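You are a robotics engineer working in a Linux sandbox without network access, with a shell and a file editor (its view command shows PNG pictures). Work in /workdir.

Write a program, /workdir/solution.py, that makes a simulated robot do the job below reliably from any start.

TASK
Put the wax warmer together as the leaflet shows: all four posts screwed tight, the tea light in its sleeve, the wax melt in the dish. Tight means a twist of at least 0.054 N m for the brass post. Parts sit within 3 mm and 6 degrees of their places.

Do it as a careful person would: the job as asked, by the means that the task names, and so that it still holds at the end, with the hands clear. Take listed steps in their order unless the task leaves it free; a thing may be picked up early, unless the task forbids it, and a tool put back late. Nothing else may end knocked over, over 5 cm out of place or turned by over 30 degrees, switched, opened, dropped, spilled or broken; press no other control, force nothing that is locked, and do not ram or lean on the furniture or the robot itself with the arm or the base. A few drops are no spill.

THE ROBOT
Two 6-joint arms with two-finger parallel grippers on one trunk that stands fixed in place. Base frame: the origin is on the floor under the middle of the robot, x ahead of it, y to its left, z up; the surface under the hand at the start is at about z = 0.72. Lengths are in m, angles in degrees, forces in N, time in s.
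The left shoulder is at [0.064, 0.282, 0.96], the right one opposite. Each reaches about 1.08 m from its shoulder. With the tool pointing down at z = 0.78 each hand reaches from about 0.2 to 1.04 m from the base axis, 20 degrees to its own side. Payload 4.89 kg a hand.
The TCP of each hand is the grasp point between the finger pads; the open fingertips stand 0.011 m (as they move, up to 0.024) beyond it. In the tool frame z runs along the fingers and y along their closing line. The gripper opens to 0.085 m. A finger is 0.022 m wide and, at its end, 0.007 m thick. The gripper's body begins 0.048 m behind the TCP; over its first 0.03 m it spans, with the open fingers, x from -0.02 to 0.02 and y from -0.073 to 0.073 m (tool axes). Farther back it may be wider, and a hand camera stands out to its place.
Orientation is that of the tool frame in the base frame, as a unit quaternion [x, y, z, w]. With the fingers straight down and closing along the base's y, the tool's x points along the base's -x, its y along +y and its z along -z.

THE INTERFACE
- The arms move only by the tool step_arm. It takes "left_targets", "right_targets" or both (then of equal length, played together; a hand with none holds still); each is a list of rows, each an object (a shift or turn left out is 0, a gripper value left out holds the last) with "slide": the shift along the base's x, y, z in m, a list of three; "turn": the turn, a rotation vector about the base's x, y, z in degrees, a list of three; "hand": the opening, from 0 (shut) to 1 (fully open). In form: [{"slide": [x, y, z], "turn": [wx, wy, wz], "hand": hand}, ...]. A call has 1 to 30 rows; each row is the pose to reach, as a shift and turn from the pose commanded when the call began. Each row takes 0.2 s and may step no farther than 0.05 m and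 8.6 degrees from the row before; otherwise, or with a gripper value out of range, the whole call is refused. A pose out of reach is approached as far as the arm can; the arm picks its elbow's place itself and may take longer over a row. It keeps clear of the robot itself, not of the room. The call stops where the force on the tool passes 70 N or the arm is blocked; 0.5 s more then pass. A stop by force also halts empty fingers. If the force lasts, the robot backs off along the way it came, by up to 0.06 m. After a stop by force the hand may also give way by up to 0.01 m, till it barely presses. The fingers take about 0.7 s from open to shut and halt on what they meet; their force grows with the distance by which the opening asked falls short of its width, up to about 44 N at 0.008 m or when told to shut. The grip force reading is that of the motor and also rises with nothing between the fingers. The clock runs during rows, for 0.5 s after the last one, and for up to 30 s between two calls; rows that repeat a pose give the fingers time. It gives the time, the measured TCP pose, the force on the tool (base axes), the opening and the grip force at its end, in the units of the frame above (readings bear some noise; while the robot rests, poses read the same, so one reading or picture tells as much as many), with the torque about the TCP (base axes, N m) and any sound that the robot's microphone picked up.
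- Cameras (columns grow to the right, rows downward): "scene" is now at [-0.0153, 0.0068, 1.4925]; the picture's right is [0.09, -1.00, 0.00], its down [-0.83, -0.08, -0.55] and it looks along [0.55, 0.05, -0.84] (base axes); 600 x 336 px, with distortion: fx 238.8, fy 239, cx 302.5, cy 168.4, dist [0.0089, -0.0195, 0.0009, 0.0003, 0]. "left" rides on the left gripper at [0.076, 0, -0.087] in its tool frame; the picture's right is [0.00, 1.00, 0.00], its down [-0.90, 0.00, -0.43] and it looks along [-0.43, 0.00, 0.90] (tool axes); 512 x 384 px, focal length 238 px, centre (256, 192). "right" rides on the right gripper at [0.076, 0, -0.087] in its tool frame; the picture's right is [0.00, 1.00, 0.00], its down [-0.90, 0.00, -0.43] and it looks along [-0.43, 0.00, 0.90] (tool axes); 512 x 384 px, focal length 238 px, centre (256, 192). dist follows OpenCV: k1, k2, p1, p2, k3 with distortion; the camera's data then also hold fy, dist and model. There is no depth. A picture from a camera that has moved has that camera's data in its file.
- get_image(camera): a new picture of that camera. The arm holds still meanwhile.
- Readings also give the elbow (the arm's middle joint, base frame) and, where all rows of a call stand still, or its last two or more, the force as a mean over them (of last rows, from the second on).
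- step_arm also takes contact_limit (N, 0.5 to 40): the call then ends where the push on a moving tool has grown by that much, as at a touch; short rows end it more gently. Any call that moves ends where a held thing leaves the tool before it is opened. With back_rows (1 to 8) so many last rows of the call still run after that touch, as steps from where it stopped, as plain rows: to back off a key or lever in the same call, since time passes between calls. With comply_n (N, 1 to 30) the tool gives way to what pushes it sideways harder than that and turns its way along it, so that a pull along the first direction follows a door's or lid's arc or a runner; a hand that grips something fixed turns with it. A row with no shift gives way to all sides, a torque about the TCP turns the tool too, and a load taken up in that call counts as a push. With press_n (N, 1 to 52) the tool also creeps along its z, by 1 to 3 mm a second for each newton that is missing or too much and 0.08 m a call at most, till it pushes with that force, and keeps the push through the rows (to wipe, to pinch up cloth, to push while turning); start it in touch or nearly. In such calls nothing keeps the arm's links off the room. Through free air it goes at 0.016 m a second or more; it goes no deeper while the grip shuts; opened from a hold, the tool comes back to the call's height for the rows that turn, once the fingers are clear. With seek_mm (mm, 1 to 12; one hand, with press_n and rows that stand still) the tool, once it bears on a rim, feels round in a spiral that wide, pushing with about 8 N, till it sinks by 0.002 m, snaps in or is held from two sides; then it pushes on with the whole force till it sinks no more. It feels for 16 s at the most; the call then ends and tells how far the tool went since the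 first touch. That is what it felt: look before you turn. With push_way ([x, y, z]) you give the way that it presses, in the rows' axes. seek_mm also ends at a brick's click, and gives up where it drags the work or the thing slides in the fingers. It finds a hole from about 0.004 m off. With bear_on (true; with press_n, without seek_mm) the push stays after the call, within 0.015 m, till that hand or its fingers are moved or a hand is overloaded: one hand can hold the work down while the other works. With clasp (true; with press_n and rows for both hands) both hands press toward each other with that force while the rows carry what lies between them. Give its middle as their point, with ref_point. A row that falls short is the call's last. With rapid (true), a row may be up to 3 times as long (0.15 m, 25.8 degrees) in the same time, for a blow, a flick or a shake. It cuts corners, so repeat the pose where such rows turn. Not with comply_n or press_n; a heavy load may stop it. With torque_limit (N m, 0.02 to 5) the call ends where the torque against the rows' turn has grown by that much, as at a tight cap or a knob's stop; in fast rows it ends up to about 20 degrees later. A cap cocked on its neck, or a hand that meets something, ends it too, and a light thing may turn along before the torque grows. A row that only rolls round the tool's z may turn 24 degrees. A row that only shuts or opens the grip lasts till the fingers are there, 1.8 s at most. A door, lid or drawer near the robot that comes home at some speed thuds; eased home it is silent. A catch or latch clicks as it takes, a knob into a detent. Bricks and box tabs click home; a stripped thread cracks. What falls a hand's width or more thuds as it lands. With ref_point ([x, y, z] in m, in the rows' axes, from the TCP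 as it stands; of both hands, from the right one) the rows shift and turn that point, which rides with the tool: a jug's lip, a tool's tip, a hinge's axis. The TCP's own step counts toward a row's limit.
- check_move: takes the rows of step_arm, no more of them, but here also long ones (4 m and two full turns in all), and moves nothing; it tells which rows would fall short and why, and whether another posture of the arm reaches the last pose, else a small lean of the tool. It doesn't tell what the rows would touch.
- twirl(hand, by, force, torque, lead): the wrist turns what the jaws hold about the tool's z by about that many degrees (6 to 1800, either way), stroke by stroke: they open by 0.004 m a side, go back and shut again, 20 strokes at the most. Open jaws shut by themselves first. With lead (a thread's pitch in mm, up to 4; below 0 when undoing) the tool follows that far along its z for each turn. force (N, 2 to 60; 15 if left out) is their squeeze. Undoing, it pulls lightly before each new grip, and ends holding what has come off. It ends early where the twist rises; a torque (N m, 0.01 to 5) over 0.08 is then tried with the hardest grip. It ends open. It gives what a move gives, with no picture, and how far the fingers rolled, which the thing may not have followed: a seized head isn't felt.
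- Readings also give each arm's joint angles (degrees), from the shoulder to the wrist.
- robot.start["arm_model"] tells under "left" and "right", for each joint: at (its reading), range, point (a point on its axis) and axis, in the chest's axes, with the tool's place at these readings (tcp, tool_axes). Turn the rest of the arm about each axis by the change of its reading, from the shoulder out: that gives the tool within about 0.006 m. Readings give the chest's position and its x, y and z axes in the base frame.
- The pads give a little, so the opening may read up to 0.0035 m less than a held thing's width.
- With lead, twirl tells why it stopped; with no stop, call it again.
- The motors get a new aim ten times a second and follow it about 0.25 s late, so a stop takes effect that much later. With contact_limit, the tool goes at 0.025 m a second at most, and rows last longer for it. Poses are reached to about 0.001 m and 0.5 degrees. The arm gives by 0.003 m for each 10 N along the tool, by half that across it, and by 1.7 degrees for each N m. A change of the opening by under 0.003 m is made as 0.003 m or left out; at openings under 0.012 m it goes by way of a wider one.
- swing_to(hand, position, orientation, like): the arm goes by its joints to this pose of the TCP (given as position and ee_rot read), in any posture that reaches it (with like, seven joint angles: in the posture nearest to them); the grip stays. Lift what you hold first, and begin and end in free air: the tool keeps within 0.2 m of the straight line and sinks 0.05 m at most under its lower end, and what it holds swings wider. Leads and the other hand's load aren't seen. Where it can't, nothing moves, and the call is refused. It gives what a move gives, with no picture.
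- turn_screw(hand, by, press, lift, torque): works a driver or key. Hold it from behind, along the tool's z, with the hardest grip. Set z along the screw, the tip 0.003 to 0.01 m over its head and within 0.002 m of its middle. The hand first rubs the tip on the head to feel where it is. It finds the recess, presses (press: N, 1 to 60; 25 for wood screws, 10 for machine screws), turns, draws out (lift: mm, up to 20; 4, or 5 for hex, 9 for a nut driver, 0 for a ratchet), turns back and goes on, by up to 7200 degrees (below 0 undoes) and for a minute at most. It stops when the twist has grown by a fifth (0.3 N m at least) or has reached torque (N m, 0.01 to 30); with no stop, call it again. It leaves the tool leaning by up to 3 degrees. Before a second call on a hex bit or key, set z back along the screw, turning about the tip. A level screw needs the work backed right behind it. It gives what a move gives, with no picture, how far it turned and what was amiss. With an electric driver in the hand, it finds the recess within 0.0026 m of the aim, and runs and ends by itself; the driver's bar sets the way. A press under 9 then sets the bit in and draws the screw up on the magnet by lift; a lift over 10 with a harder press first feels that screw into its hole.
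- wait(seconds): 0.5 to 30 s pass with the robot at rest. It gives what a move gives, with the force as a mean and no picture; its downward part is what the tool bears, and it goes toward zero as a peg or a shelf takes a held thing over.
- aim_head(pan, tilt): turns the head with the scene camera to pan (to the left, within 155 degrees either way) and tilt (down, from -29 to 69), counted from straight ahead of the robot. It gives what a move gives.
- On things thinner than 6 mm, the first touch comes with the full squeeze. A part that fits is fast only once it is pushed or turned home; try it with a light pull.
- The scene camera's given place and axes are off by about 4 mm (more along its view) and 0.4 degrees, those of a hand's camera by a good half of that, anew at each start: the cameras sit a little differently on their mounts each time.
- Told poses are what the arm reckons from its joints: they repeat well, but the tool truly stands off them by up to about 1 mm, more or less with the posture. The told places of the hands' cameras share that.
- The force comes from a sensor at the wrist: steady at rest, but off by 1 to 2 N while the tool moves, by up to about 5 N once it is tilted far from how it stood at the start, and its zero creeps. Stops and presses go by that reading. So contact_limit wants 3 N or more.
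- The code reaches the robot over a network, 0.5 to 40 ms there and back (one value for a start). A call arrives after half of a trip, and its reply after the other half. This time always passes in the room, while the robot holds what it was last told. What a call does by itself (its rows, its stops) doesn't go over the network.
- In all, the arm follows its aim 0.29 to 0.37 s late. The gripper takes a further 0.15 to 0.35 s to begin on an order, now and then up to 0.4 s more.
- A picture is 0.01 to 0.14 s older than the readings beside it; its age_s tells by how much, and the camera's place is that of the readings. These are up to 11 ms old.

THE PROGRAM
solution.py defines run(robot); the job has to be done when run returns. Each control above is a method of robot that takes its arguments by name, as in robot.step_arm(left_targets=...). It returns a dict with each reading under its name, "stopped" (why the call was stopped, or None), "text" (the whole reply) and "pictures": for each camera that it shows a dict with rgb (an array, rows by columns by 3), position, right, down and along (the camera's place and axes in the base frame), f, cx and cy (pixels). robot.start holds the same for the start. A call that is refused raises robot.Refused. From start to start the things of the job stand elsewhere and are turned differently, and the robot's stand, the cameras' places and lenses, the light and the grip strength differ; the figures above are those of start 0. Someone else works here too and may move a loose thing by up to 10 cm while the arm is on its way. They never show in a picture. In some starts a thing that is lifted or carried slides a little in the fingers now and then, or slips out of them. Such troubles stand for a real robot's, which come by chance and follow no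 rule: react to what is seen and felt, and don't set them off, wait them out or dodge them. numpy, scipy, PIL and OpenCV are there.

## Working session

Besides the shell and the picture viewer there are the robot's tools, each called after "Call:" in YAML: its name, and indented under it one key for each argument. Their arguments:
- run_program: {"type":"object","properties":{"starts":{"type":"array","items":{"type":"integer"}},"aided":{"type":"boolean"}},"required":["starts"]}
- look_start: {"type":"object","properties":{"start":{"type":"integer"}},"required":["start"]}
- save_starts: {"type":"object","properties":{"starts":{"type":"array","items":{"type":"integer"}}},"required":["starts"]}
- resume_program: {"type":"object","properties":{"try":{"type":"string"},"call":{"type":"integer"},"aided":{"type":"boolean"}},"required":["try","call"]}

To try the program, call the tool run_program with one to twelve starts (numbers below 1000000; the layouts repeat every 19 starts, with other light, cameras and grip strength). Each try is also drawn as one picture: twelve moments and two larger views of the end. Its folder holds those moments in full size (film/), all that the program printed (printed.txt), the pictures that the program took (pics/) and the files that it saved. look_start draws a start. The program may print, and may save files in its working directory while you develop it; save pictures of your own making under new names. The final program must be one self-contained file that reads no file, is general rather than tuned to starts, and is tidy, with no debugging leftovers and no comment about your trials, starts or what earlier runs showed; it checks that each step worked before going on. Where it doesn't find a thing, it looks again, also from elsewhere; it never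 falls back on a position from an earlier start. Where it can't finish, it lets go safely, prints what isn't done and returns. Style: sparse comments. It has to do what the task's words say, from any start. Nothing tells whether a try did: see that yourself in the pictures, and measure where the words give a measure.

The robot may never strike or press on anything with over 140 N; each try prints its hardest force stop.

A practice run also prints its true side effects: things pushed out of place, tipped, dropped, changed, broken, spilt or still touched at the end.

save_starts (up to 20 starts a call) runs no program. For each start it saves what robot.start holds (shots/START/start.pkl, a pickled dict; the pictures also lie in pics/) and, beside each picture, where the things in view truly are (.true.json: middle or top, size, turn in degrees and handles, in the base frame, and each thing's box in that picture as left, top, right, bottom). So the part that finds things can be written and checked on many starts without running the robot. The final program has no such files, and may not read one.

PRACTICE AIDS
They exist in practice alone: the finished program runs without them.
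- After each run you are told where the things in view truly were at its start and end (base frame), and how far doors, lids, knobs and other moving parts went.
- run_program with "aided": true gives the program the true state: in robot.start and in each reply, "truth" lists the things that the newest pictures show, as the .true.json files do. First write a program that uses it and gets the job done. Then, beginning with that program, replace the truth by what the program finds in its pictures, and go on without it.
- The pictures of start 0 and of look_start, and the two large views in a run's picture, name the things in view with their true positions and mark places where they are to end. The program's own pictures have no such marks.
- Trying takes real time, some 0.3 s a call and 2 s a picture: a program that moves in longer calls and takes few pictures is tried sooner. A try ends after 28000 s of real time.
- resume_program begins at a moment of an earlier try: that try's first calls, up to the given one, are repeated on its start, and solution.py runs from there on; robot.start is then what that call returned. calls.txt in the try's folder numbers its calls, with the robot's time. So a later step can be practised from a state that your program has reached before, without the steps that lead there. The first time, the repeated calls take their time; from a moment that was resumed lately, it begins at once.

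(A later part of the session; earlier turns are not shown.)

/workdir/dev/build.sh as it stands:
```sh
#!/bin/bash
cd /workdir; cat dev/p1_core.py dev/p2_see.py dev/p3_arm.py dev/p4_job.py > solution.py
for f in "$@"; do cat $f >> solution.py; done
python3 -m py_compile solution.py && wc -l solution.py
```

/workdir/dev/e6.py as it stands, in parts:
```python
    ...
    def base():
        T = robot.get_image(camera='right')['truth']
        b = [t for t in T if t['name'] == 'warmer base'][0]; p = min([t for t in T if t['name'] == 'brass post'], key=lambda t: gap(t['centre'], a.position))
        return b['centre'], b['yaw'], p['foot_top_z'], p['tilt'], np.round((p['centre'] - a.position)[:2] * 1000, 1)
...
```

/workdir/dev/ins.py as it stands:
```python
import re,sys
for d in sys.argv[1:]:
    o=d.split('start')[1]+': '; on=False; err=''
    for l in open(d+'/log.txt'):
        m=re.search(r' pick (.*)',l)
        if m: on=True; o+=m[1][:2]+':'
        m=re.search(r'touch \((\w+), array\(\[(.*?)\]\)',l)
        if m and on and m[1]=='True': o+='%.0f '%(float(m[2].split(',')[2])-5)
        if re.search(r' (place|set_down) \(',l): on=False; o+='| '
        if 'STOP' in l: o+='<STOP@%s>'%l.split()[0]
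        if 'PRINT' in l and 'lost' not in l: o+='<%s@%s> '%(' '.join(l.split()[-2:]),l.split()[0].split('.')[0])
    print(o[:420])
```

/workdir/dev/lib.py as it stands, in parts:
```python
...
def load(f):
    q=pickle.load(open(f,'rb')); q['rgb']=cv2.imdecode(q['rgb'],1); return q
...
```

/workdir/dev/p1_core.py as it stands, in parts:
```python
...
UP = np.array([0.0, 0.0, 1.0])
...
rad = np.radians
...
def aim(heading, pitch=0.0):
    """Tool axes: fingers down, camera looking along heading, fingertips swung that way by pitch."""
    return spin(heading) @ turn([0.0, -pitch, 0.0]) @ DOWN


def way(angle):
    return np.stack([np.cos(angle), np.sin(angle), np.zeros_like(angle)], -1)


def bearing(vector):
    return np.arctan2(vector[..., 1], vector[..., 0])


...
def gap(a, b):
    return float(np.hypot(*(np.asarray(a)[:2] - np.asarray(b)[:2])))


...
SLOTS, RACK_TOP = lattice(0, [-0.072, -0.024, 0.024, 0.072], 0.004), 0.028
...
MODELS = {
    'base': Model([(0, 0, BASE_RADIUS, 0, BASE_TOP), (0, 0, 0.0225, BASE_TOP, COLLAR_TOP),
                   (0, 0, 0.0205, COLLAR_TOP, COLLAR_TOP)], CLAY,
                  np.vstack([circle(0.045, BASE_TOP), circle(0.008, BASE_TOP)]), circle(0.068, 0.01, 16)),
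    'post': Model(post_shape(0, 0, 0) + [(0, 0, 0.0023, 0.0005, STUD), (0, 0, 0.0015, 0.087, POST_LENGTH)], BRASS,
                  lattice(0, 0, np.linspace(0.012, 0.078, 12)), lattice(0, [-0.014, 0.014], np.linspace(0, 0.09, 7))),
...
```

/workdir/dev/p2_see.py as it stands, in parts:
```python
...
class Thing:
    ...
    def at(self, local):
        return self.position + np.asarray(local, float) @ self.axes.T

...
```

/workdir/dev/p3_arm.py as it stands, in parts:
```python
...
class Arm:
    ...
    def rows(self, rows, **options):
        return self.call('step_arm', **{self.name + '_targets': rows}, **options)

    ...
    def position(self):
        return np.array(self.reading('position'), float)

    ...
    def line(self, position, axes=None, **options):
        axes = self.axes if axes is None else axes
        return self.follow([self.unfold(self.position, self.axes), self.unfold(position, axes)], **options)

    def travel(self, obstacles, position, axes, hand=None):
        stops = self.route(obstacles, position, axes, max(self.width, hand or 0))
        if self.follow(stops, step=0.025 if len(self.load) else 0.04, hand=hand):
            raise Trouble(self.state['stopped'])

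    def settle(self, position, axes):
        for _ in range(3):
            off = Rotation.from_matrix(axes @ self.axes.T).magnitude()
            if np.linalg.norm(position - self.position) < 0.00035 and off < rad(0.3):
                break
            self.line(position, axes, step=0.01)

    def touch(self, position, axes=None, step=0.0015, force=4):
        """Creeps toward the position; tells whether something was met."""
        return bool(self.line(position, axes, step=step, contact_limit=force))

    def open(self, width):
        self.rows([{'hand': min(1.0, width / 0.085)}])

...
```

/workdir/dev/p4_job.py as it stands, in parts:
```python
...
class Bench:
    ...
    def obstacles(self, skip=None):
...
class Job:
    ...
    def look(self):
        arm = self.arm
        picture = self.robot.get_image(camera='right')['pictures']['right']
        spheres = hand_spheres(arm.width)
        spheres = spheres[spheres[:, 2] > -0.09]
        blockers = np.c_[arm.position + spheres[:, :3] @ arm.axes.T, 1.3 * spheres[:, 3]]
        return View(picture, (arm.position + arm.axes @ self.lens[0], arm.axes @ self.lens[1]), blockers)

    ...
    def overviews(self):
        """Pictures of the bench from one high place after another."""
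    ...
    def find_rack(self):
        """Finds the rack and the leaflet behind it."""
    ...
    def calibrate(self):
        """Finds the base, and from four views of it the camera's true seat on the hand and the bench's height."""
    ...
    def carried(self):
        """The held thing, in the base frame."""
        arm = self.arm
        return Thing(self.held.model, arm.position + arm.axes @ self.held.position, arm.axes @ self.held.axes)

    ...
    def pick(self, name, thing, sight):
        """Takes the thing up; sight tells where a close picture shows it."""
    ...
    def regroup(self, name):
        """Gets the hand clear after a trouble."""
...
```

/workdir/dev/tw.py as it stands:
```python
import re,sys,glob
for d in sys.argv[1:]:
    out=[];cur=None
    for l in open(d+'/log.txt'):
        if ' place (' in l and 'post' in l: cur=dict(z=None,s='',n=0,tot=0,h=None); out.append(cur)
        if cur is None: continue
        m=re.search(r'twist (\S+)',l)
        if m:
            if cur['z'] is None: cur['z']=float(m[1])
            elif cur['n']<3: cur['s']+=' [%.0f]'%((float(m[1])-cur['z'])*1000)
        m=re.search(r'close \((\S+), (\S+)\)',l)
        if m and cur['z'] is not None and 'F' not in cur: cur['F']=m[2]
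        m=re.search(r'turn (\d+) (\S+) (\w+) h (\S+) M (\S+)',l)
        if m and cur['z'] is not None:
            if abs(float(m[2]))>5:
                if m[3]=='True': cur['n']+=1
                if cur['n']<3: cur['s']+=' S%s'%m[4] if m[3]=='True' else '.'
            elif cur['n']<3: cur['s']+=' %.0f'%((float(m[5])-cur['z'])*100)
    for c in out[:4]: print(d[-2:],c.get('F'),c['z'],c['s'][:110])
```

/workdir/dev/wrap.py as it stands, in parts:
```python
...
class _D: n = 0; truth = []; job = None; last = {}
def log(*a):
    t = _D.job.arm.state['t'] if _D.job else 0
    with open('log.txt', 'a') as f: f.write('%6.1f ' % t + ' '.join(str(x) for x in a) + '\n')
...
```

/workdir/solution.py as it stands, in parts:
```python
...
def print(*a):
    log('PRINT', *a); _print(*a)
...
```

View /workdir/start0/pics/000_scene.png

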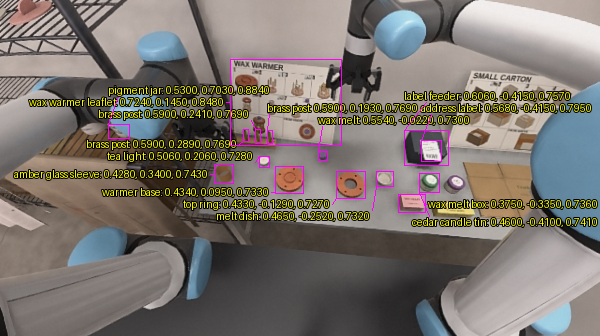

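```bash
cd /workdir; python3 dev/ins.py runs/015_start*; grep -v "   turn\|twist" runs/015_start19/log.txt | sed -n 28,110p | cut -c1-200
```

```text
19: po:5 5 4 0 | po:4 4 4 4 4 4 5 12 12 <go in@382> 12 12 12 12 12 13 13 12 12 <go in@455> 8 12 8 | <the fingers@652> <the post@667> 
20: po:0 | po:-0 | po:-0 | po:-0 | te:0 | sl:0 | to:1 | di:0 | wa:0 | <is assembled.@964> 
21: po:-0 | po:5 5 5 5 5 5 5 5 5 <go in@374> 5 5 5 5 0 | po:-0 | po:-0 | te:0 | sl:0 | to:0 | di:-0 | wa:-0 | <is assembled.@1652> 
22: po:<STOP@50.7><measured one@52> <the post@67> 
23: po:3 4 3 -0 | <the post@513> <free path@810> <the post@826> 
24: po:3 4 3 3 4 4 4 4 4 <go in@125> -0 | <come tight@638> <the post@668> <the post@690> <the post@711> <the post@733> <the post@755> <the post@759> 
25: po:1 | <come tight@480> po:0 | <come tight@1260> po:-0 | po:-0 | te:-0 | sl:0 | to:0 | di:0 | wa:-0 | <is assembled.@2013> 
26: po:4 4 -0 | po:0 | po:4 4 -0 | po:0 | te:1 | sl:0 | to:0 | di:0 | wa:0 | <is assembled.@955> 
27: po:5 5 5 -0 | po:1 | po:0 | po:-0 | te:1 | sl:1 | to:1 | di:1 | wa:0 | <is assembled.@899> 
28: po:-0 | po:0 | <come tight@819> <come tight@1348> po:1 | po:5 0 | te:0 | <its seat@2312> sl:0 | to:-0 | di:-0 | wa:-0 | <is assembled.@2485> 
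29: po:-0 | po:-0 | po:1 | po:2 | te:-0 | sl:0 | to:0 | di:-0 | wa:-1 | <its seat@1008> <be seen@1025> <is assembled.@1030> 
30: po:0 | <STOP@428.6>po:4 5 4 0 | po:-0 | po:5 6 2 | <tea light@1219> <tea light@1237> <tea light@1256> te:1 | te:0 | sl:0 | to:14 15 15 15 15 15 15 15 15 <go in@1491> 15 15 15 15 15 15 14 14 15 <go in@1569> 15 15 15 15 15 15 15 15 15 <go in@1645> 14 15 15 15 15 15 14 15 14 <go in@1724> 15 15 15 15 14 15 15 15 15 <go in@1804> 14 15 15 15 14 15 14 15 14 <go in@1882> <top ring@1884> 
  82.9 touch (True, array([0.4, 0. , 5.4]), [0.2, -0.8, -0.4], 0.012)
  86.2 place ('post', 1)
  91.7 pic 8 tighten_sight_warmer_sight call 50
  91.7      fit s0.76 [434.5  95.  719.2] warmer base err [-0.5  1. ] yaw 0
  98.5 touch (False, array([ 0.5,  0.1, -0.2]), [-0.2, 0.0, 0.6], 0.0299)
 108.6 close (0.012, 34.7)
 119.7 close (0.012, 34.6)
 130.4 close (0.012, 35.0)
 142.2 close (0.012, 34.9)
 153.7 close (0.012, 34.9)
 289.1 best room 0.027 tool [ 2.  5. -9.] heading 70
 295.0 pic 9 pick_sight_slot call 212
 295.0    truth moved warmer base [0.435, 0.094, 0.733] [0.424, 0.105, 0.733] -151.0 -172.0 tilt 0
 295.0      fit s0.69 [589.6 265.3 719.2] warmer base err [165.6 160.3] yaw 37
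 303.0 touch (False, array([ 0.1, -0.3,  0.3]), [0.1, -0.4, -1.0], 0.0296)
 308.0 close (0.012, 34.5)
 309.9 pick post
 309.9 best room 0.040 tool [-2.  4. -9.] heading 119
 312.9 pic 10 place_sight_warmer_sight call 224
 312.9      fit s0.45 [424.2 105.3 719.1] warmer base err [0.2 0.3] yaw 21
 312.9 best room 0.040 tool [-2.  4. -9.] heading 119
 314.4 pic 11 place_sight_warmer_sight call 226
 314.4      fit s0.48 [424.  105.4 719. ] warmer base err [-0.   0.4] yaw 16
 318.8 touch (False, array([ 0. ,  0.2, -0.3]), [0.9, -0.4, -1.8], 0.012)
 325.6 touch (True, array([ 0. , -0.2,  9.4]), [0.4, -0.3, -0.6], 0.012)
 332.9 touch (True, array([ 0.1, -0.3,  9.4]), [0.6, -0.5, -1.1], 0.012)
 337.6 touch (True, array([ 0. , -0.3,  9.4]), [1.1, -1.0, -1.3], 0.012)
 344.9 touch (True, array([0.4, 0.2, 9.4]), [1.2, -0.8, -1.0], 0.012)
 352.2 touch (True, array([-0.3,  0. ,  9.4]), [1.1, -0.6, -1.8], 0.012)
 359.6 touch (True, array([0.2, 0.4, 9.3]), [1.1, -0.6, -0.2], 0.012)
 367.0 touch (True, array([ 0.6, -0.1,  9.7]), [0.8, -0.4, -1.0], 0.012)
 373.4 touch (True, array([ 0.5, -0.1, 17.2]), [0.5, -0.4, -0.3], 0.012)
 380.7 touch (True, array([ 0.5, -0.2, 17.3]), [1.1, -0.4, -1.2], 0.012)
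 382.1 PRINT post: the post does not go in
 383.6 best room 0.034 tool [ 4.  3. -9.] heading 44
 387.5 pic 12 place_sight_warmer_sight call 275
 387.5      fit s0.47 [424.8 105.3 719.1] warmer base err [0.8 0.3] yaw 11
 390.4 touch (False, array([-0.2,  0. ,  0.1]), [-0.4, -0.8, -1.0], 0.012)
 396.0 touch (True, array([-0.3,  0.3, 17.4]), [0.0, -0.5, 0.2], 0.012)
 403.3 touch (True, array([ 0.4,  0.6, 17.3]), [-0.3, -1.0, 0.1], 0.012)
 410.5 touch (True, array([ 0.1, -0.1, 17.5]), [0.0, -0.3, -0.5], 0.012)
 417.7 touch (True, array([ 0.4, -0.1, 17.4]), [0.0, -0.6, -0.2], 0.012)
 424.9 touch (True, array([-0.1,  0.1, 17.4]), [-0.3, -0.2, -0.2], 0.012)
 432.2 touch (True, array([ 0. , -0. , 17.6]), [0.3, -0.4, 0.0], 0.012)
 439.5 touch (True, array([ 0.5, -0.5, 17.6]), [0.4, -0.8, -0.1], 0.012)
 446.9 touch (True, array([-0.4, -0.4, 17.4]), [0.3, -0.4, -0.1], 0.012)
 454.3 touch (True, array([ 0.7, -0.4, 17.3]), [0.1, -1.1, -0.3], 0.012)
 455.7 PRINT post: the post does not go in
 457.2 best room 0.029 tool [ 2.  4. -9.] heading 61
 459.1 pic 13 place_sight_warmer_sight call 325
 459.1      fit s0.42 [423.8 105.5 719.2] warmer base err [-0.2  0.5] yaw 16
 459.1      fit s0.69 [423.9 105.6 719.3] warmer base err [-0.1  0.6] yaw -1
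 459.1 best room 0.040 tool [-1.  5. -9.] heading 99
 464.0 pic 14 place_sight_warmer_sight call 327
 464.0      fit s0.70 [424.3 105.5 719. ] warmer base err [0.3 0.5] yaw -0
 470.7 touch (False, array([-0.2,  0. ,  0.3]), [1.1, -0.9, -1.7], 0.012)
 476.8 touch (True, array([-0.3, -0.1, 12.9]), [1.0, -1.6, -1.9], 0.012)
 483.5 touch (True, array([-0.3,  0. , 17.3]), [1.0, -1.1, -1.1], 0.012)
 491.5 touch (True, array([-0.2, -0.2, 12.9]), [0.9, -0.9, -1.4], 0.012)
 494.6 place ('post', 0)
 499.4 pic 15 tighten_sight_warmer_sight call 350
 499.4      fit s0.80 [424.6 105.  719.1] warmer base err [-0.4  1. ] yaw 0
 506.4 touch (False, array([-0.2, -0.2, -0.6]), [0.4, 0.3, 0.7], 0.0299)
 516.6 close (0.012, 34.7)
 528.0 close (0.012, 34.6)
 538.9 close (0.012, 34.6)
 550.5 close (0.012, 34.7)
 561.1 close (0.012, 35.1)
 632.7 best room 0.027 tool [ 2.  5. -9.] heading 70
 637.3 pic 16 pick_sight_slot call 447
 637.3      fit s0.74 [590.1 265.4 719.1] brass post err [  0.1 -23.6] yaw -45
 645.3 touch (False, array([-0.2, -0.2, -0.5]), [0.9, -0.8, -0.9], 0.0296)
 650.5 close (0.012, 34.6)
 652.3 PRINT post: the post has left the fingers
 655.0 PRINT post: a post is lost
 657.6 PRINT post: a post is lost
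 660.1 PRINT post: a post is lost
 662.6 PRINT post: a post is lost
 665.1 PRINT post: a post is lost
 667.6 PRINT Not done: gave up on the post
```

```bash
cd /workdir; tail -22 runs/015_start22/log.txt | cut -c1-260; ls runs/015_start22 runs/015_start22/film; cat runs/015_start22/printed.txt; tail -12 runs/015_start22/calls.txt | cut -c1-200
```

```text
  17.0 pic 3 run_calibrate call 9
  17.0      fit s0.59 [475.   50.2 721.8] warmer base err [-0.   2.2] yaw 0
  23.2 pic 4 run_calibrate call 11
  23.2      fit s0.56 [472.6  45.9 720.5] warmer base err [-2.4 -2.1] yaw 0
  30.9 pic 5 run_calibrate call 13
  30.9      fit s0.69 [476.8  45.3 721.9] warmer base err [ 1.8 -2.7] yaw 0
  30.9 calibrate (array([-2.2, -1. ,  2.2]), np.float64(0.7198))
  30.9 best room 0.027 tool [-1.  5. -9.] heading 105
  36.0 pic 6 pick_sight_slot call 15
  36.0      fit s0.71 [640.3 214.  719.9] warmer base err [165.3 166. ] yaw -42
  43.7 touch (False, array([-0.3, -0.3,  0.3]), [-0.8, 0.4, 0.7], 0.028)
  48.9 close (0.012, 43.1)
  50.7 pick post
  50.7 best room 0.096 tool [ 0.  5. -9.] heading 87
  50.7 STOP stopped in row 4 (right hand): the held thing left the tool; the commanded pose is now the measured one call 26
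  52.0 PRINT post: stopped in row 4 (right hand): the held thing left the tool; the commanded pose is now the measured one
  54.7 PRINT post: a post is lost
  57.2 PRINT post: a post is lost
  59.6 PRINT post: a post is lost
  62.1 PRINT post: a post is lost
  64.6 PRINT post: a post is lost
  67.1 PRINT Not done: gave up on the post
runs/015_start22:
000_run_find_rack.pkl
001_calibrate_overviews.pkl
002_run_calibrate.pkl
003_run_calibrate.pkl
004_run_calibrate.pkl
005_run_calibrate.pkl
006_pick_sight_slot.pkl
calls.txt
film
film.png
log.txt
pics
printed.txt
solution.py

runs/015_start22/film:
00_0s.png
01_7s.png
02_17s.png
03_23s.png
04_31s.png
05_36s.png
06_41s.png
07_46s.png
08_52s.png
09_57s.png
10_63s.png
11_67s.png
post: stopped in row 4 (right hand): the held thing left the tool; the commanded pose is now the measured one
post: a post is lost
post: a post is lost
post: a post is lost
post: a post is lost
post: a post is lost
Not done: gave up on the post
27 53.2 s step_arm
28 54.7 s step_arm
29 55.9 s step_arm
30 57.2 s step_arm
31 58.4 s step_arm
32 59.6 s step_arm
33 60.9 s step_arm
34 62.1 s step_arm
35 63.4 s step_arm
36 64.6 s step_arm
37 65.8 s step_arm
38 67.1 s step_arm
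```

View /workdir/runs/015_start22/film.png

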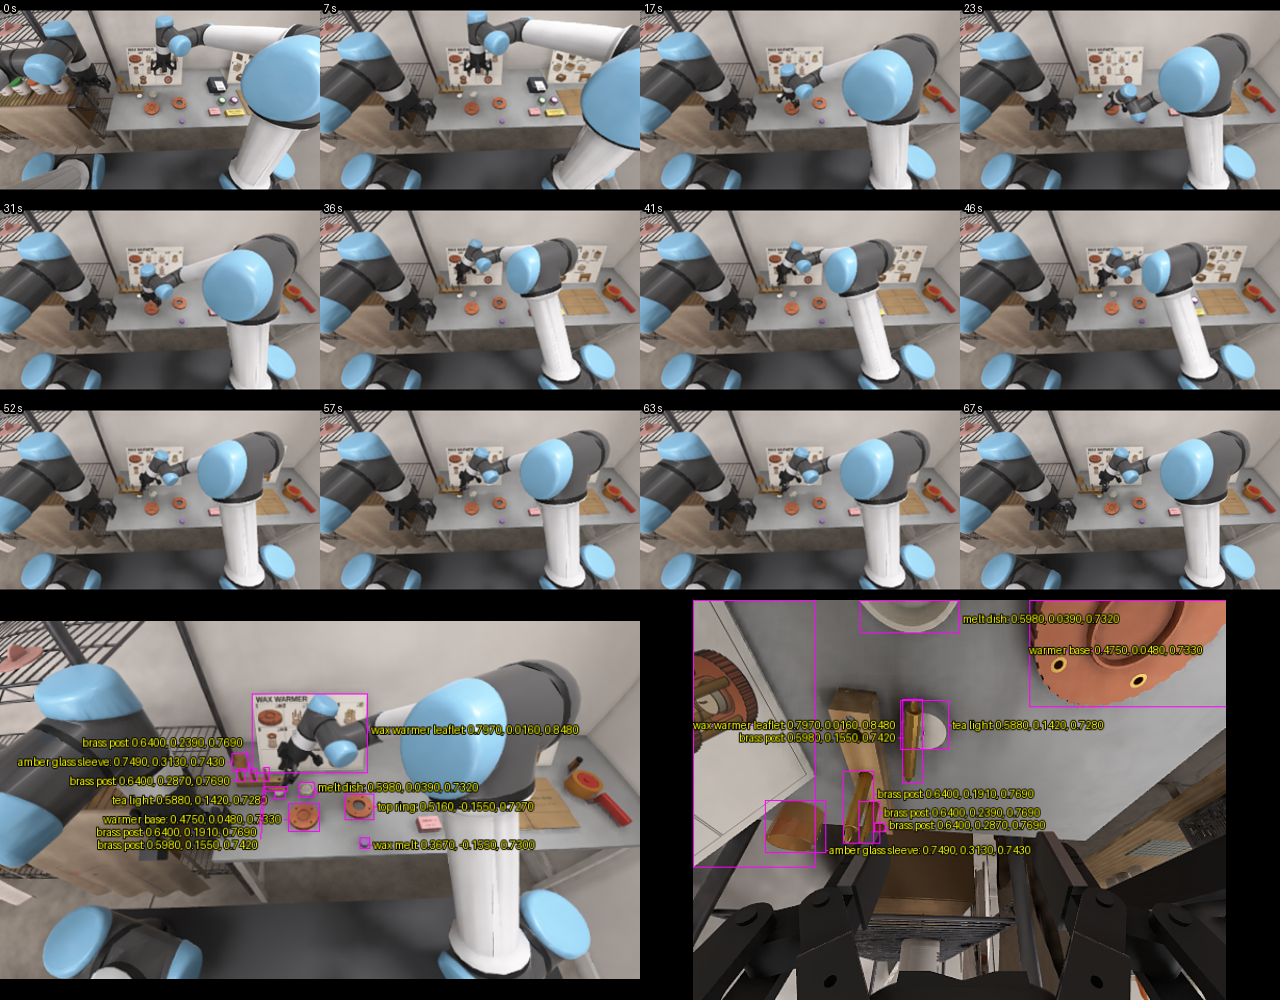

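```bash
cd /workdir; python3 dev/tw.py runs/015_start*; grep -n "turn\|twist" runs/015_start26/log.txt | sed -n 1,26p | cut -c1-140
```

```text
19 34.7 -0.002 .... S63 7 9 10 9 [40] S50 10 7 9 12 [24]
19 34.7 0.02 .... S69 5 4 4 5 4 5 9 12 10 [-4] S41 7 11 7 10 [-16]
20 39.1 0.012 .... S59 4 4 5 8 9 6 15 [24] S38 9 13 8 [16]
20 39.0 0.012 .... S48 9 10 10 [52] S39 9 8 15 [54]
20 38.3 0.018 .... S53 7 8 10 9 [44] S40 9 10 15 [26]
20 38.6 0.018 .... S47 8 7 9 10 16 [102]
21 21.6 -0.01 .... S54 6 9 10 11 [60] S41 8 9 7 9 8 7 10 5 8 10 [44]
21 22.1 0.006 .... S53 5 3 7 8 9 8 7 11 7 6 [18] S18 7 9 8 5 5 4 9 10 7 6 [18]
21 21.5 0.012 .... S61 2 4 3 7 5 6 7 9 8 6 [2] S30 5 4 7 6 6 9 8 5 7 9 [12]
21 22.1 -0.022 .... S174 0 1 2 [16] S52 8 7 11 7 6 5 5 5 9 12 [72]
23 24.9 0.01 .... S58 5 8 5 7 6 7 9 7 9 8 [30] S27 8 8 8 10 7 3 4 6 9 9 [50]
24 32.7 -0.014 .... S64 5 7 6 8 8 7 8 10 11 [44] S37 4 7 7 10 7 11 [42]
25 32.2 0.002 .... S61 8 7 8 9 10 12 [14] S42 10 12 11 [38]
25 31.6 -0.002 .... S61 8 8 8 10 10 [24] S46 8 10 10 [14]
25 31.6 -0.036 .... S63 10 10 10 [50] S53 10 8 10 12 [34]
25 31.7 -0.016 .... S66 5 7 6 7 6 7 10 13 [4] S42 8 8 10 6 9 13 14 [64]
26 41.1 0.018 .... S61 7 7 8 7 15 [28] S46 7 8 13 [36]
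26 40.8 0.038 .... S63 5 5 8 8 7 11 10 [14] S42 7 8 13 [56]
26 40.9 0.01 .... S62 6 10 10 14 [72]
26 40.8 0.014 .... S61 9 10 11 [60] S46 10 10 14 [56]
27 22.9 0.024 .... S42 6 9 5 7 8 11 7 7 8 6 [36] S10 4 8 8 8 6 8 9 13 [72]
27 23.2 0.016 .... S34 11 9 11 [40] S24 7 11 8 8 [50]
27 22.6 0.04 .... S33 6 8 8 8 8 6 6 5 5 5 [4] S2 4 7 10 8 4 8 3 9 9 7 [-10]
27 22.9 0.028 .... S29 5 8 7 10 8 7 8 8 9 9 [44] S-8 7 8 8 0 7 8 8 9 7 8 [38]
28 40.7 0.006 .... S48 6 8 8 10 13 [52] S32 7 7 7 14 [58]
28 40.6 -0.004 .... S51 6 8 10 7 10 [-8] S37 8 7 14 [36]
28 41.5 -0.004 .... S59 6 7 6 6 9 9 10 [20] S37 9 8 8 10 10 [-8]
28 40.3 -0.012 .... S56 7 6 10 9 12 [60] S40 9 9 9 [22]
29 36.5 -0.002 .... S53 4 6 9 10 9 [48] S37 10 10 13 [18]
29 36.3 -0.008 .... S49 8 9 9 10 10 [40] S33 9 13 18 [56]
29 36.4 0.018 .... S46 7 6 6 5 12 13 [14] S28 6 13 10 [24]
29 36.7 0.0 .... S42 9 9 9 9 11 [34] S27 10 9 8 15 [70]
30 29.6 0.008 .... S67 6 7 5 6 7 7 12 13 [20] S44 7 8 9 11 [4]
30 29.7 0.0 .... S66 7 8 9 8 8 13 [30] S48 8 14 13 [48]
30 30.0 -0.006 .... S60 10 10 9 [50] S49 9 8 11 14 [14]
30 29.7 -0.016 .... S64 9 9 10 13 [60] S52 8 9 9 16 [32]
32: 104.4 twist 0.018
34: 109.4    turn 14 -322.0 False h -121 M 0.02 z 0.8155 [-1.0, -1.9, 4.2]
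36: 121.0    turn 14 -322.0 False h -121 M 0.01 z 0.8121 [-1.5, -1.0, 6.4]
38: 132.0    turn 14 -322.0 False h -120 M 0.03 z 0.8088 [-1.5, -0.9, 6.5]
40: 143.9    turn 14 -322.0 False h -121 M 0.03 z 0.8052 [-1.2, -0.4, 4.5]
42: 155.5    turn 29 -319.0 True h 61 M -0.06 z 0.8027 [-0.8, 0.0, 0.4]
43: 156.5    turn 2 -3 False h 58 M 0.09 z 0.8026 [-1.6, -1.5, 8.3]
44: 157.5    turn 2 -3 False h 55 M 0.09 z 0.8026 [-1.7, -0.9, 6.5]
45: 158.6    turn 2 -3 False h 52 M 0.1 z 0.8026 [-1.1, -0.8, 4.7]
46: 159.6    turn 2 -3 False h 49 M 0.09 z 0.8027 [-1.3, -0.9, 6.6]
47: 160.6    turn 2 -3 False h 46 M 0.17 z 0.8027 [-1.7, -0.2, 6.1]
48: 165.7 twist 0.046
49: 166.5    turn 15 -165.0 True h 46 M -0.08 z 0.8027 [-0.1, 1.0, 0.4]
50: 167.5    turn 2 -3 False h 43 M 0.09 z 0.8027 [-1.6, -1.0, 8.7]
51: 168.6    turn 2 -3 False h 40 M 0.1 z 0.8027 [-1.2, -0.9, 6.1]
52: 169.6    turn 2 -3 False h 37 M 0.15 z 0.8027 [-1.1, -1.5, 6.0]
53: 174.7 twist 0.054
54: 175.5    turn 14 -154.0 True h 36 M -0.05 z 0.8026 [0.1, 0.9, 0.7]
55: 176.5    turn 2 -3 False h 34 M 0.08 z 0.8025 [-1.5, -1.1, 8.6]
56: 177.5    turn 2 -3 False h 31 M 0.13 z 0.8025 [-0.6, -1.3, 6.3]
57: 178.5    turn 2 -3 False h 28 M 0.15 z 0.8025 [-1.1, -0.7, 6.4]
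58: 183.7 twist 0.056
59: 184.5    turn 13 -143.0 True h 26 M -0.06 z 0.8027 [0.1, 0.9, 0.5]
60: 185.5    turn 2 -3 False h 24 M 0.1 z 0.8027 [-1.2, -1.3, 8.7]
61: 186.5    turn 2 -3 False h 21 M 0.13 z 0.8027 [-0.9, -0.7, 6.6]
62: 187.5    turn 2 -3 False h 18 M 0.16 z 0.8027 [-0.5, -0.3, 6.1]
```

```bash
cd /workdir; grep -v "   turn\|twist" runs/015_start24/log.txt | sed -n 22,40p | cut -c1-200; sed -n 24,40p runs/015_start24/calls.txt; ls runs/015_start24 | head -12; grep -n "pic \|place" runs/015_start21/log.txt | sed -n 8,20p
```

```text
  50.5 pic 7 place_sight_warmer_sight call 24
  50.5      fit s0.71 [447.9  74.2 719.9] warmer base err [-1.1 -0.8] yaw 0
  57.4 touch (False, array([-0.1, -0.3, -0.4]), [0.0, 0.0, -0.3], 0.012)
  64.3 touch (True, array([ 0.3, -0.3,  8.2]), [0.1, -0.7, -1.0], 0.012)
  71.6 touch (True, array([ 0.5, -0. ,  9.1]), [0.1, 0.1, 0.4], 0.012)
  79.0 touch (True, array([ 0.2, -0.1,  8. ]), [0.3, -0.4, -0.6], 0.012)
  86.6 touch (True, array([0.6, 0.5, 7.9]), [0.0, -0.2, -0.7], 0.012)
  93.9 touch (True, array([-0.5, -0.5,  9.1]), [0.8, -0.3, 0.0], 0.012)
 101.6 touch (True, array([ 0.7, -0.3,  9.1]), [0.3, 0.0, 0.6], 0.012)
 108.8 touch (True, array([-0.1,  0.6,  9.1]), [0.3, -0.3, 0.3], 0.012)
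 116.2 touch (True, array([-0.1, -0.1,  9.1]), [-0.4, -0.2, 0.8], 0.012)
 123.5 touch (True, array([-0. , -0.4,  9. ]), [-0.1, 0.3, 0.4], 0.012)
 125.0 PRINT post: the post does not go in
 126.7 best room 0.060 tool [ 2.  4. -9.] heading 64
 128.6 pic 8 place_sight_warmer_sight call 77
 128.6      fit s0.75 [447.7  74.6 719.9] warmer base err [-1.3 -0.4] yaw -0
 135.5 touch (False, array([-0.5,  0.2,  0.4]), [0.0, 0.0, 0.0], 0.012)
 142.9 touch (True, array([-0.7, -0. ,  4.7]), [0.0, -0.1, 1.2], 0.012)
 146.3 place ('post', 0)
24 50.5 s get_image
25 52.1 s step_arm
26 53.4 s step_arm
27 54.7 s step_arm
28 56.0 s step_arm
29 57.4 s step_arm
30 58.7 s step_arm
31 60.0 s step_arm
32 61.2 s step_arm
33 64.3 s step_arm
34 65.7 s step_arm
35 67.0 s step_arm
36 68.3 s step_arm
37 69.5 s step_arm
38 71.6 s step_arm
39 73.1 s step_arm
40 74.4 s step_arm
000_run_find_rack.pkl
001_calibrate_overviews.pkl
002_run_calibrate.pkl
003_run_calibrate.pkl
004_run_calibrate.pkl
005_run_calibrate.pkl
006_pick_sight_slot.pkl
007_place_sight_warmer_sight.pkl
008_place_sight_warmer_sight.pkl
009_tighten_sight_warmer_sight.pkl
010_tighten_sight_warmer_sight.pkl
011_tighten_sight_warmer_sight.pkl
22:  51.9 pic 7 place_sight_warmer_sight call 26
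26:  69.3 place ('post', 1)
27:  74.7 pic 8 tighten_sight_warmer_sight call 39
117: 282.2 pic 9 pick_sight_slot call 200
124: 297.5 pic 10 place_sight_warmer_sight call 208
127: 299.0 pic 11 place_sight_warmer_sight call 210
141: 378.8 pic 12 place_sight_warmer_sight call 263
145: 384.0 pic 13 place_sight_warmer_sight call 265
153: 427.6 place ('post', 0)
154: 431.9 pic 14 tighten_sight_warmer_sight call 295
305: 704.6 pic 15 pick_sight_slot call 515
311: 721.0 pic 16 place_sight_warmer_sight call 524
315: 738.7 place ('post', 2)
```

```bash
cd /workdir; cat > dev/s1.py <<'E'

def run(robot):
    arm = Arm(robot, 'right')
    p0, A = arm.position, arm.axes
    seat = p0 - 0.018 * UP
    for off in ([0, 0], [2, 0], [0, -2.5], [-1.5, 1.5], [0, 0]):
        o = np.r_[off, 0] * 0.001
        arm.settle(seat + o + 0.010 * UP, A)
        arm.touch(seat + o - 0.005 * UP, A)
        a, t = arm.position, arm.state['t']
        r = arm.rows([{'slide': [0, 0, 0]}] * 2, press_n=6, seek_mm=4, push_way=[0, 0, -1])
        print(off, 'touch', np.round((a - seat) * 1000, 1), 'end', np.round((arm.position - seat) * 1000, 1), 'dt %.1f' % (r['t'] - t), r['right_ft_force'], r['stopped'], '|', r['text'][:200].split('\n')[0])
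        arm.line(np.r_[arm.position[:2], seat[2] + 0.012], A, step=0.004)
    print(r['text'])
E
cat dev/p1_core.py dev/p2_see.py dev/p3_arm.py dev/s1.py > solution.py; python3 -m py_compile solution.py
```

```text
(no output)
```

Call:
resume_program:
  try: "015_start24"
  call: 32

```text
start 24: the program ran to its end; ended at 183 s after 27 calls; force stops 0; side effects: ww post4 is still touched; picture: runs/017_start24/film.png
truly, at the start (base frame, m): warmer base middle [0.449, 0.075, 0.733], turned 104.0 degrees; tea light middle [0.472, 0.299, 0.728], turned -153.0 degrees; amber glass sleeve middle [0.422, 0.198, 0.743], turned -75.0 degrees; top ring middle [0.528, -0.252, 0.727], turned 174.0 degrees; melt dish middle [0.521, -0.061, 0.732], turned 162.0 degrees; wax melt middle [0.4, -0.143, 0.73], turned -102.0 degrees; brass post middle [0.64, 0.287, 0.769], turned -90.0 degrees; brass post middle [0.64, 0.239, 0.769], turned -90.0 degrees; brass post middle [0.64, 0.191, 0.769], turned -90.0 degrees; brass post middle [0.64, 0.143, 0.769], turned -90.0 degrees; wax warmer leaflet middle [0.793, -0.006, 0.848], turned -92.0 degrees; wax melt box middle [0.425, -0.385, 0.736], turned -88.0 degrees; knobbed pot lid middle [0.53, 0.6, 1.286], turned -15.0 degrees; address label middle [0.618, -0.465, 0.795], turned -90.0 degrees; pigment jar middle [0.58, 0.653, 0.884], turned -90.0 degrees
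truly, at the end (base frame, m): warmer base middle [0.448, 0.082, 0.733], turned 108.0 degrees; tea light middle [0.472, 0.299, 0.728], turned -153.0 degrees; amber glass sleeve middle [0.422, 0.198, 0.743], turned -75.0 degrees; top ring middle [0.528, -0.252, 0.727], turned 174.0 degrees; melt dish middle [0.521, -0.061, 0.732], turned 162.0 degrees; wax melt middle [0.4, -0.143, 0.73], turned -102.0 degrees; brass post middle [0.64, 0.287, 0.769], turned -90.0 degrees; brass post middle [0.64, 0.239, 0.769], turned -90.0 degrees; brass post middle [0.64, 0.191, 0.769], turned -90.0 degrees; brass post middle [0.412, 0.095, 0.792], turned -106.0 degrees; wax warmer leaflet middle [0.793, -0.006, 0.848], turned -92.0 degrees
[0, 0] touch [0.  0.3 2.4] end [-1.3  0.7 -1.2] dt 17.5 [4.9, -3.4, 4.6] None | t: 84.8
[2, 0] touch [2.4 0.  3.5] end [-2.7  5.7 -1.6] dt 17.3 [-5.1, -0.6, 5.5] None | t: 108.5
[0, -2.5] touch [-0.2 -2.4  3. ] end [-0.6 -2.5  2.8] dt 17.4 [2.0, -0.9, 4.3] None | t: 133.5
[-1.5, 1.5] touch [-0.9  1.9  2.8] end [-1.1  1.9  2.6] dt 17.3 [1.5, 0.3, 4.4] None | t: 156.0
[0, 0] touch [0.3 0.  2.9] end [-0.1 -0.1  2.7] dt 17.3 [0.7, -0.2, 7.2] None | t: 180.9
t: 180.9
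left_position: [0.2195, 0.2205, 1.0798]
left_ee_rot: [-0.001, 1.0, 0.0, 0.0]
left_ft_force: [-0.4, -0.5, -0.8]
left_mean force: [-0.44, -0.51, -0.77]
left_moment: [0.05, -0.05, -0.01]
left_gripper_width: 0.0851
left_finger_force: 0.0
left_joint angles: [19.7, -39.9, 0.0, 124.7, 84.8, 90.0, 19.8]
left_elbow: [-0.1989, 0.5061, 1.2861]
right_position: [0.4121, 0.0867, 0.8144]
right_ee_rot: [-0.645, 0.72, 0.168, 0.196]
right_ft_force: [0.7, -0.2, 7.2]
right_mean force: [0.2, 0.24, 5.19]
right_moment: [0.05, -0.04, -0.11]
right_gripper_width: 0.012
right_finger_force: 32.7
right_joint angles: [33.9, 29.5, 0.0, 121.1, 171.4, 68.0, -45.8]
right_elbow: [0.2299, -0.298, 1.33]
right joints allow a turn about the tool's z of: [220.0, -130.0]
the right tool went since the first touch: [-0.0004, -0.0001, -0.0001]
chest position: [-0.0001, -0.0002, 0.9601]
chest axes: [[1.0, 0.0, 0.0001], [0.0, 1.0, 0.0], [-0.0001, 0.0, 1.0]]
head pan, tilt: [-6.0, 56.3]
```

```bash
cd /workdir; cat > dev/s1.py <<'E'

def run(robot):
    arm = Arm(robot, 'right')
    p0, A = arm.position, arm.axes
    seat = p0 - 0.018 * UP
    ang = np.sqrt(np.arange(0, 90) * 4 * np.pi * 0.6 / 1.1)
    sp = way(ang) * (0.0011 * ang / 2 / np.pi)[:, None]
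    for off in ([0, 0], [2, 0], [0, -2.5], [-1.5, 1.5], [-1, -1], [3, 1]):
        o = np.r_[off, 0] * 0.001
        arm.settle(seat + o + 0.010 * UP, A)
        arm.touch(seat + o - 0.005 * UP, A)
        a, t = arm.position, arm.state['t']
        s = ''
        for k in range(0, 80, 8):
            r = arm.rows([{'slide': (q - sp[k]).tolist()} for q in sp[k + 1:k + 9]], press_n=3, push_way=[0, 0, -1])
            s += ' %s%s' % (np.round((arm.position - seat) * 1000, 1), np.round(r['right_ft_force']).astype(int))
            if arm.position[2] < seat[2] + 0.001: break
        print(off, 'touch', np.round((a - seat) * 1000, 1), s, 'dt %.1f' % (r['t'] - t), r['stopped'])
        if k < 72: seat[:2] = arm.position[:2]
        arm.line(np.r_[arm.position[:2], seat[2] + 0.012], A, step=0.004)
E
cat dev/p1_core.py dev/p2_see.py dev/p3_arm.py dev/s1.py > solution.py; python3 -m py_compile solution.py
```

```text
(no output)
```

Call:
resume_program:
  try: "015_start24"
  call: 32

```text
start 24: the program ran to its end; ended at 175 s after 58 calls; force stops 0; side effects: ww post4 is still touched; picture: runs/018_start24/film.png
truly, at the start (base frame, m): warmer base middle [0.449, 0.075, 0.733], turned 104.0 degrees; tea light middle [0.472, 0.299, 0.728], turned -153.0 degrees; amber glass sleeve middle [0.422, 0.198, 0.743], turned -75.0 degrees; top ring middle [0.528, -0.252, 0.727], turned 174.0 degrees; melt dish middle [0.521, -0.061, 0.732], turned 162.0 degrees; wax melt middle [0.4, -0.143, 0.73], turned -102.0 degrees; brass post middle [0.64, 0.287, 0.769], turned -90.0 degrees; brass post middle [0.64, 0.239, 0.769], turned -90.0 degrees; brass post middle [0.64, 0.191, 0.769], turned -90.0 degrees; brass post middle [0.64, 0.143,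 0.769], turned -90.0 degrees; wax warmer leaflet middle [0.793, -0.006, 0.848], turned -92.0 degrees; wax melt box middle [0.425, -0.385, 0.736], turned -88.0 degrees; knobbed pot lid middle [0.53, 0.6, 1.286], turned -15.0 degrees; address label middle [0.618, -0.465, 0.795], turned -90.0 degrees; pigment jar middle [0.58, 0.653, 0.884], turned -90.0 degrees
truly, at the end (base frame, m): warmer base middle [0.453, 0.076, 0.733], turned 104.0 degrees; tea light middle [0.472, 0.299, 0.728], turned -153.0 degrees; amber glass sleeve middle [0.422, 0.198, 0.743], turned -75.0 degrees; top ring middle [0.528, -0.252, 0.727], turned 174.0 degrees; melt dish middle [0.521, -0.061, 0.732], turned 162.0 degrees; wax melt middle [0.4, -0.143, 0.73], turned -102.0 degrees; brass post middle [0.64, 0.287, 0.769], turned -90.0 degrees; brass post middle [0.64, 0.239, 0.769], turned -90.0 degrees; brass post middle [0.64, 0.191, 0.769], turned -90.0 degrees; brass post middle [0.419, 0.096, 0.794], turned -108.0 degrees; wax warmer leaflet middle [0.793, -0.006, 0.848], turned -92.0 degrees
[0, 0] touch [0.  0.3 2.4]  [-0.2  0.9 -0.7][-1 -1  1] dt 2.3 None
[2, 0] touch [ 2.4 -0.1  3.6]  [2.5 0.8 3.5][ 0 -1  0] [ 0.8 -0.9  2.1][-2  2  0] [ 3.2 -0.3 -1. ][-3 -1  3] dt 6.8 None
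[0, -2.5] touch [ 0.2 -2.5  3.7]  [ 0.7 -2.5  3.7][ 0 -2  3] [-1.6 -3.9  3.4][0 2 3] [ 2.6 -2.3  3.6][ 0 -1  0] [-1.1 -0.5  2.9][3 1 3] [-2.1 -4.   3.1][1 2 3] [ 0.3 -4.1  2.9][-3  0  4] [ 1.3 -1.8  3.4][-2 -3  2] [-1.4 -0.2  3.2][ 3 -2  2] [-3.1 -2.6  3.4][3 2 3] [-1.8 -6.4  3.5][-2  0  3] dt 22.7 None
[-1.5, 1.5] touch [-1.7  1.7  3.8]  [-1.3  2.7  3.7][ 0 -1  0] [-3.   0.4  3.5][0 1 3] [0.  1.1 3.4][ 0 -4  3] [-2.9  4.2  3.8][2 0 3] [-3.8  0.3  3.4][-1  1  3] [ 0.  -0.2  2.2][-1  1  0] [ 1.   3.3 -0.8][ 2 -4  2] dt 15.9 None
[-1, -1] touch [-0.5 -0.9  3.5]  [-0.4 -0.7  3.5][ 0 -2  3] [-1.9 -1.8  3. ][0 3 3] [ 0.1 -1.3  3.1][-3 -1  4] [-2.3  0.4  3. ][ 2 -1  0] [-3.1 -3.5  0.3][ 0  0 -1] dt 11.3 None
[3, 1] touch [3.2 1.1 3.5]  [2.9 1.9 3.5][ 0 -1  1] [1.7 0.1 3.5][0 0 0] [4.9 0.8 3.7][ 0 -2  3] [1.8 3.5 3.7][ 2 -1  3] [ 0.7 -0.7  1.6][-2  2  1] [ 5.1 -0.3 -0.6][-1  2  3] dt 13.6 None
```

```bash
cd /workdir; cat > dev/d1.py <<'E'

def _run(robot):
    job = Job(robot); arm, bench = job.arm, job.bench
    left = Arm(robot, 'left')
    left.line(np.r_[left.position[:2], 1.13], step=0.04); left.line(np.array([0.22, 0.22, 1.13]), aim(0), step=0.04)
    job.find_rack(); job.calibrate()
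    rng = np.random.default_rng(int(abs(bench.base.position[1]) * 1e4))
    known = []
    for k in range(4):
        slot = bench.stock.pop(0)
        bench.loose['post'] = Thing(MODELS['post'], bench.rack.at(SLOTS[slot]), np.eye(3))
        try:
            job.pick('post', bench.loose['post'], job.sight_slot)
        except Trouble as t:
            log('trouble', t); job.regroup('post'); continue
        share = [0.12, 0.35, 0.6, 0.95][k] + rng.uniform(-0.08, 0.08)
        now = job.carried().position
        goal = arm.position + share * np.r_[(bench.base.position - now)[:2], 0]
        try: arm.travel(bench.obstacles(), goal + 0.01 * UP, arm.axes)
        except Trouble as t: log('trouble', t)
        job.regroup('post') if 0 else None
        arm.open(0.03); job.held, arm.load = None, arm.load[:0]
        arm.line(arm.position + 0.05 * UP)
        log('DROPPED', k)
        for n, view in zip(range(3), job.overviews()): pass
        posts = [t for t in _D.truth if t['name'] == 'brass post' and t['centre'][2] < 0.765 and all(gap(t['centre'], c) > 0.004 for c in known)]
        log('STRAYS', posts)
        for t in posts[:1]:
            known.append(t['centre']); c = np.array(t['centre'])
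            for roll, pitch in ((0, -20), (-90, 0), (90, 0)):
                try:
                    arm.travel(bench.obstacles(), np.r_[c[:2], bench.floor + 0.12], aim(bearing(c - arm.root) + rad(roll), rad(pitch)))
                    job.look()
                except Trouble as e: log('trouble', e)
E
dev/build.sh dev/wrap.py dev/d1.py
```

```text
1220 solution.py
```

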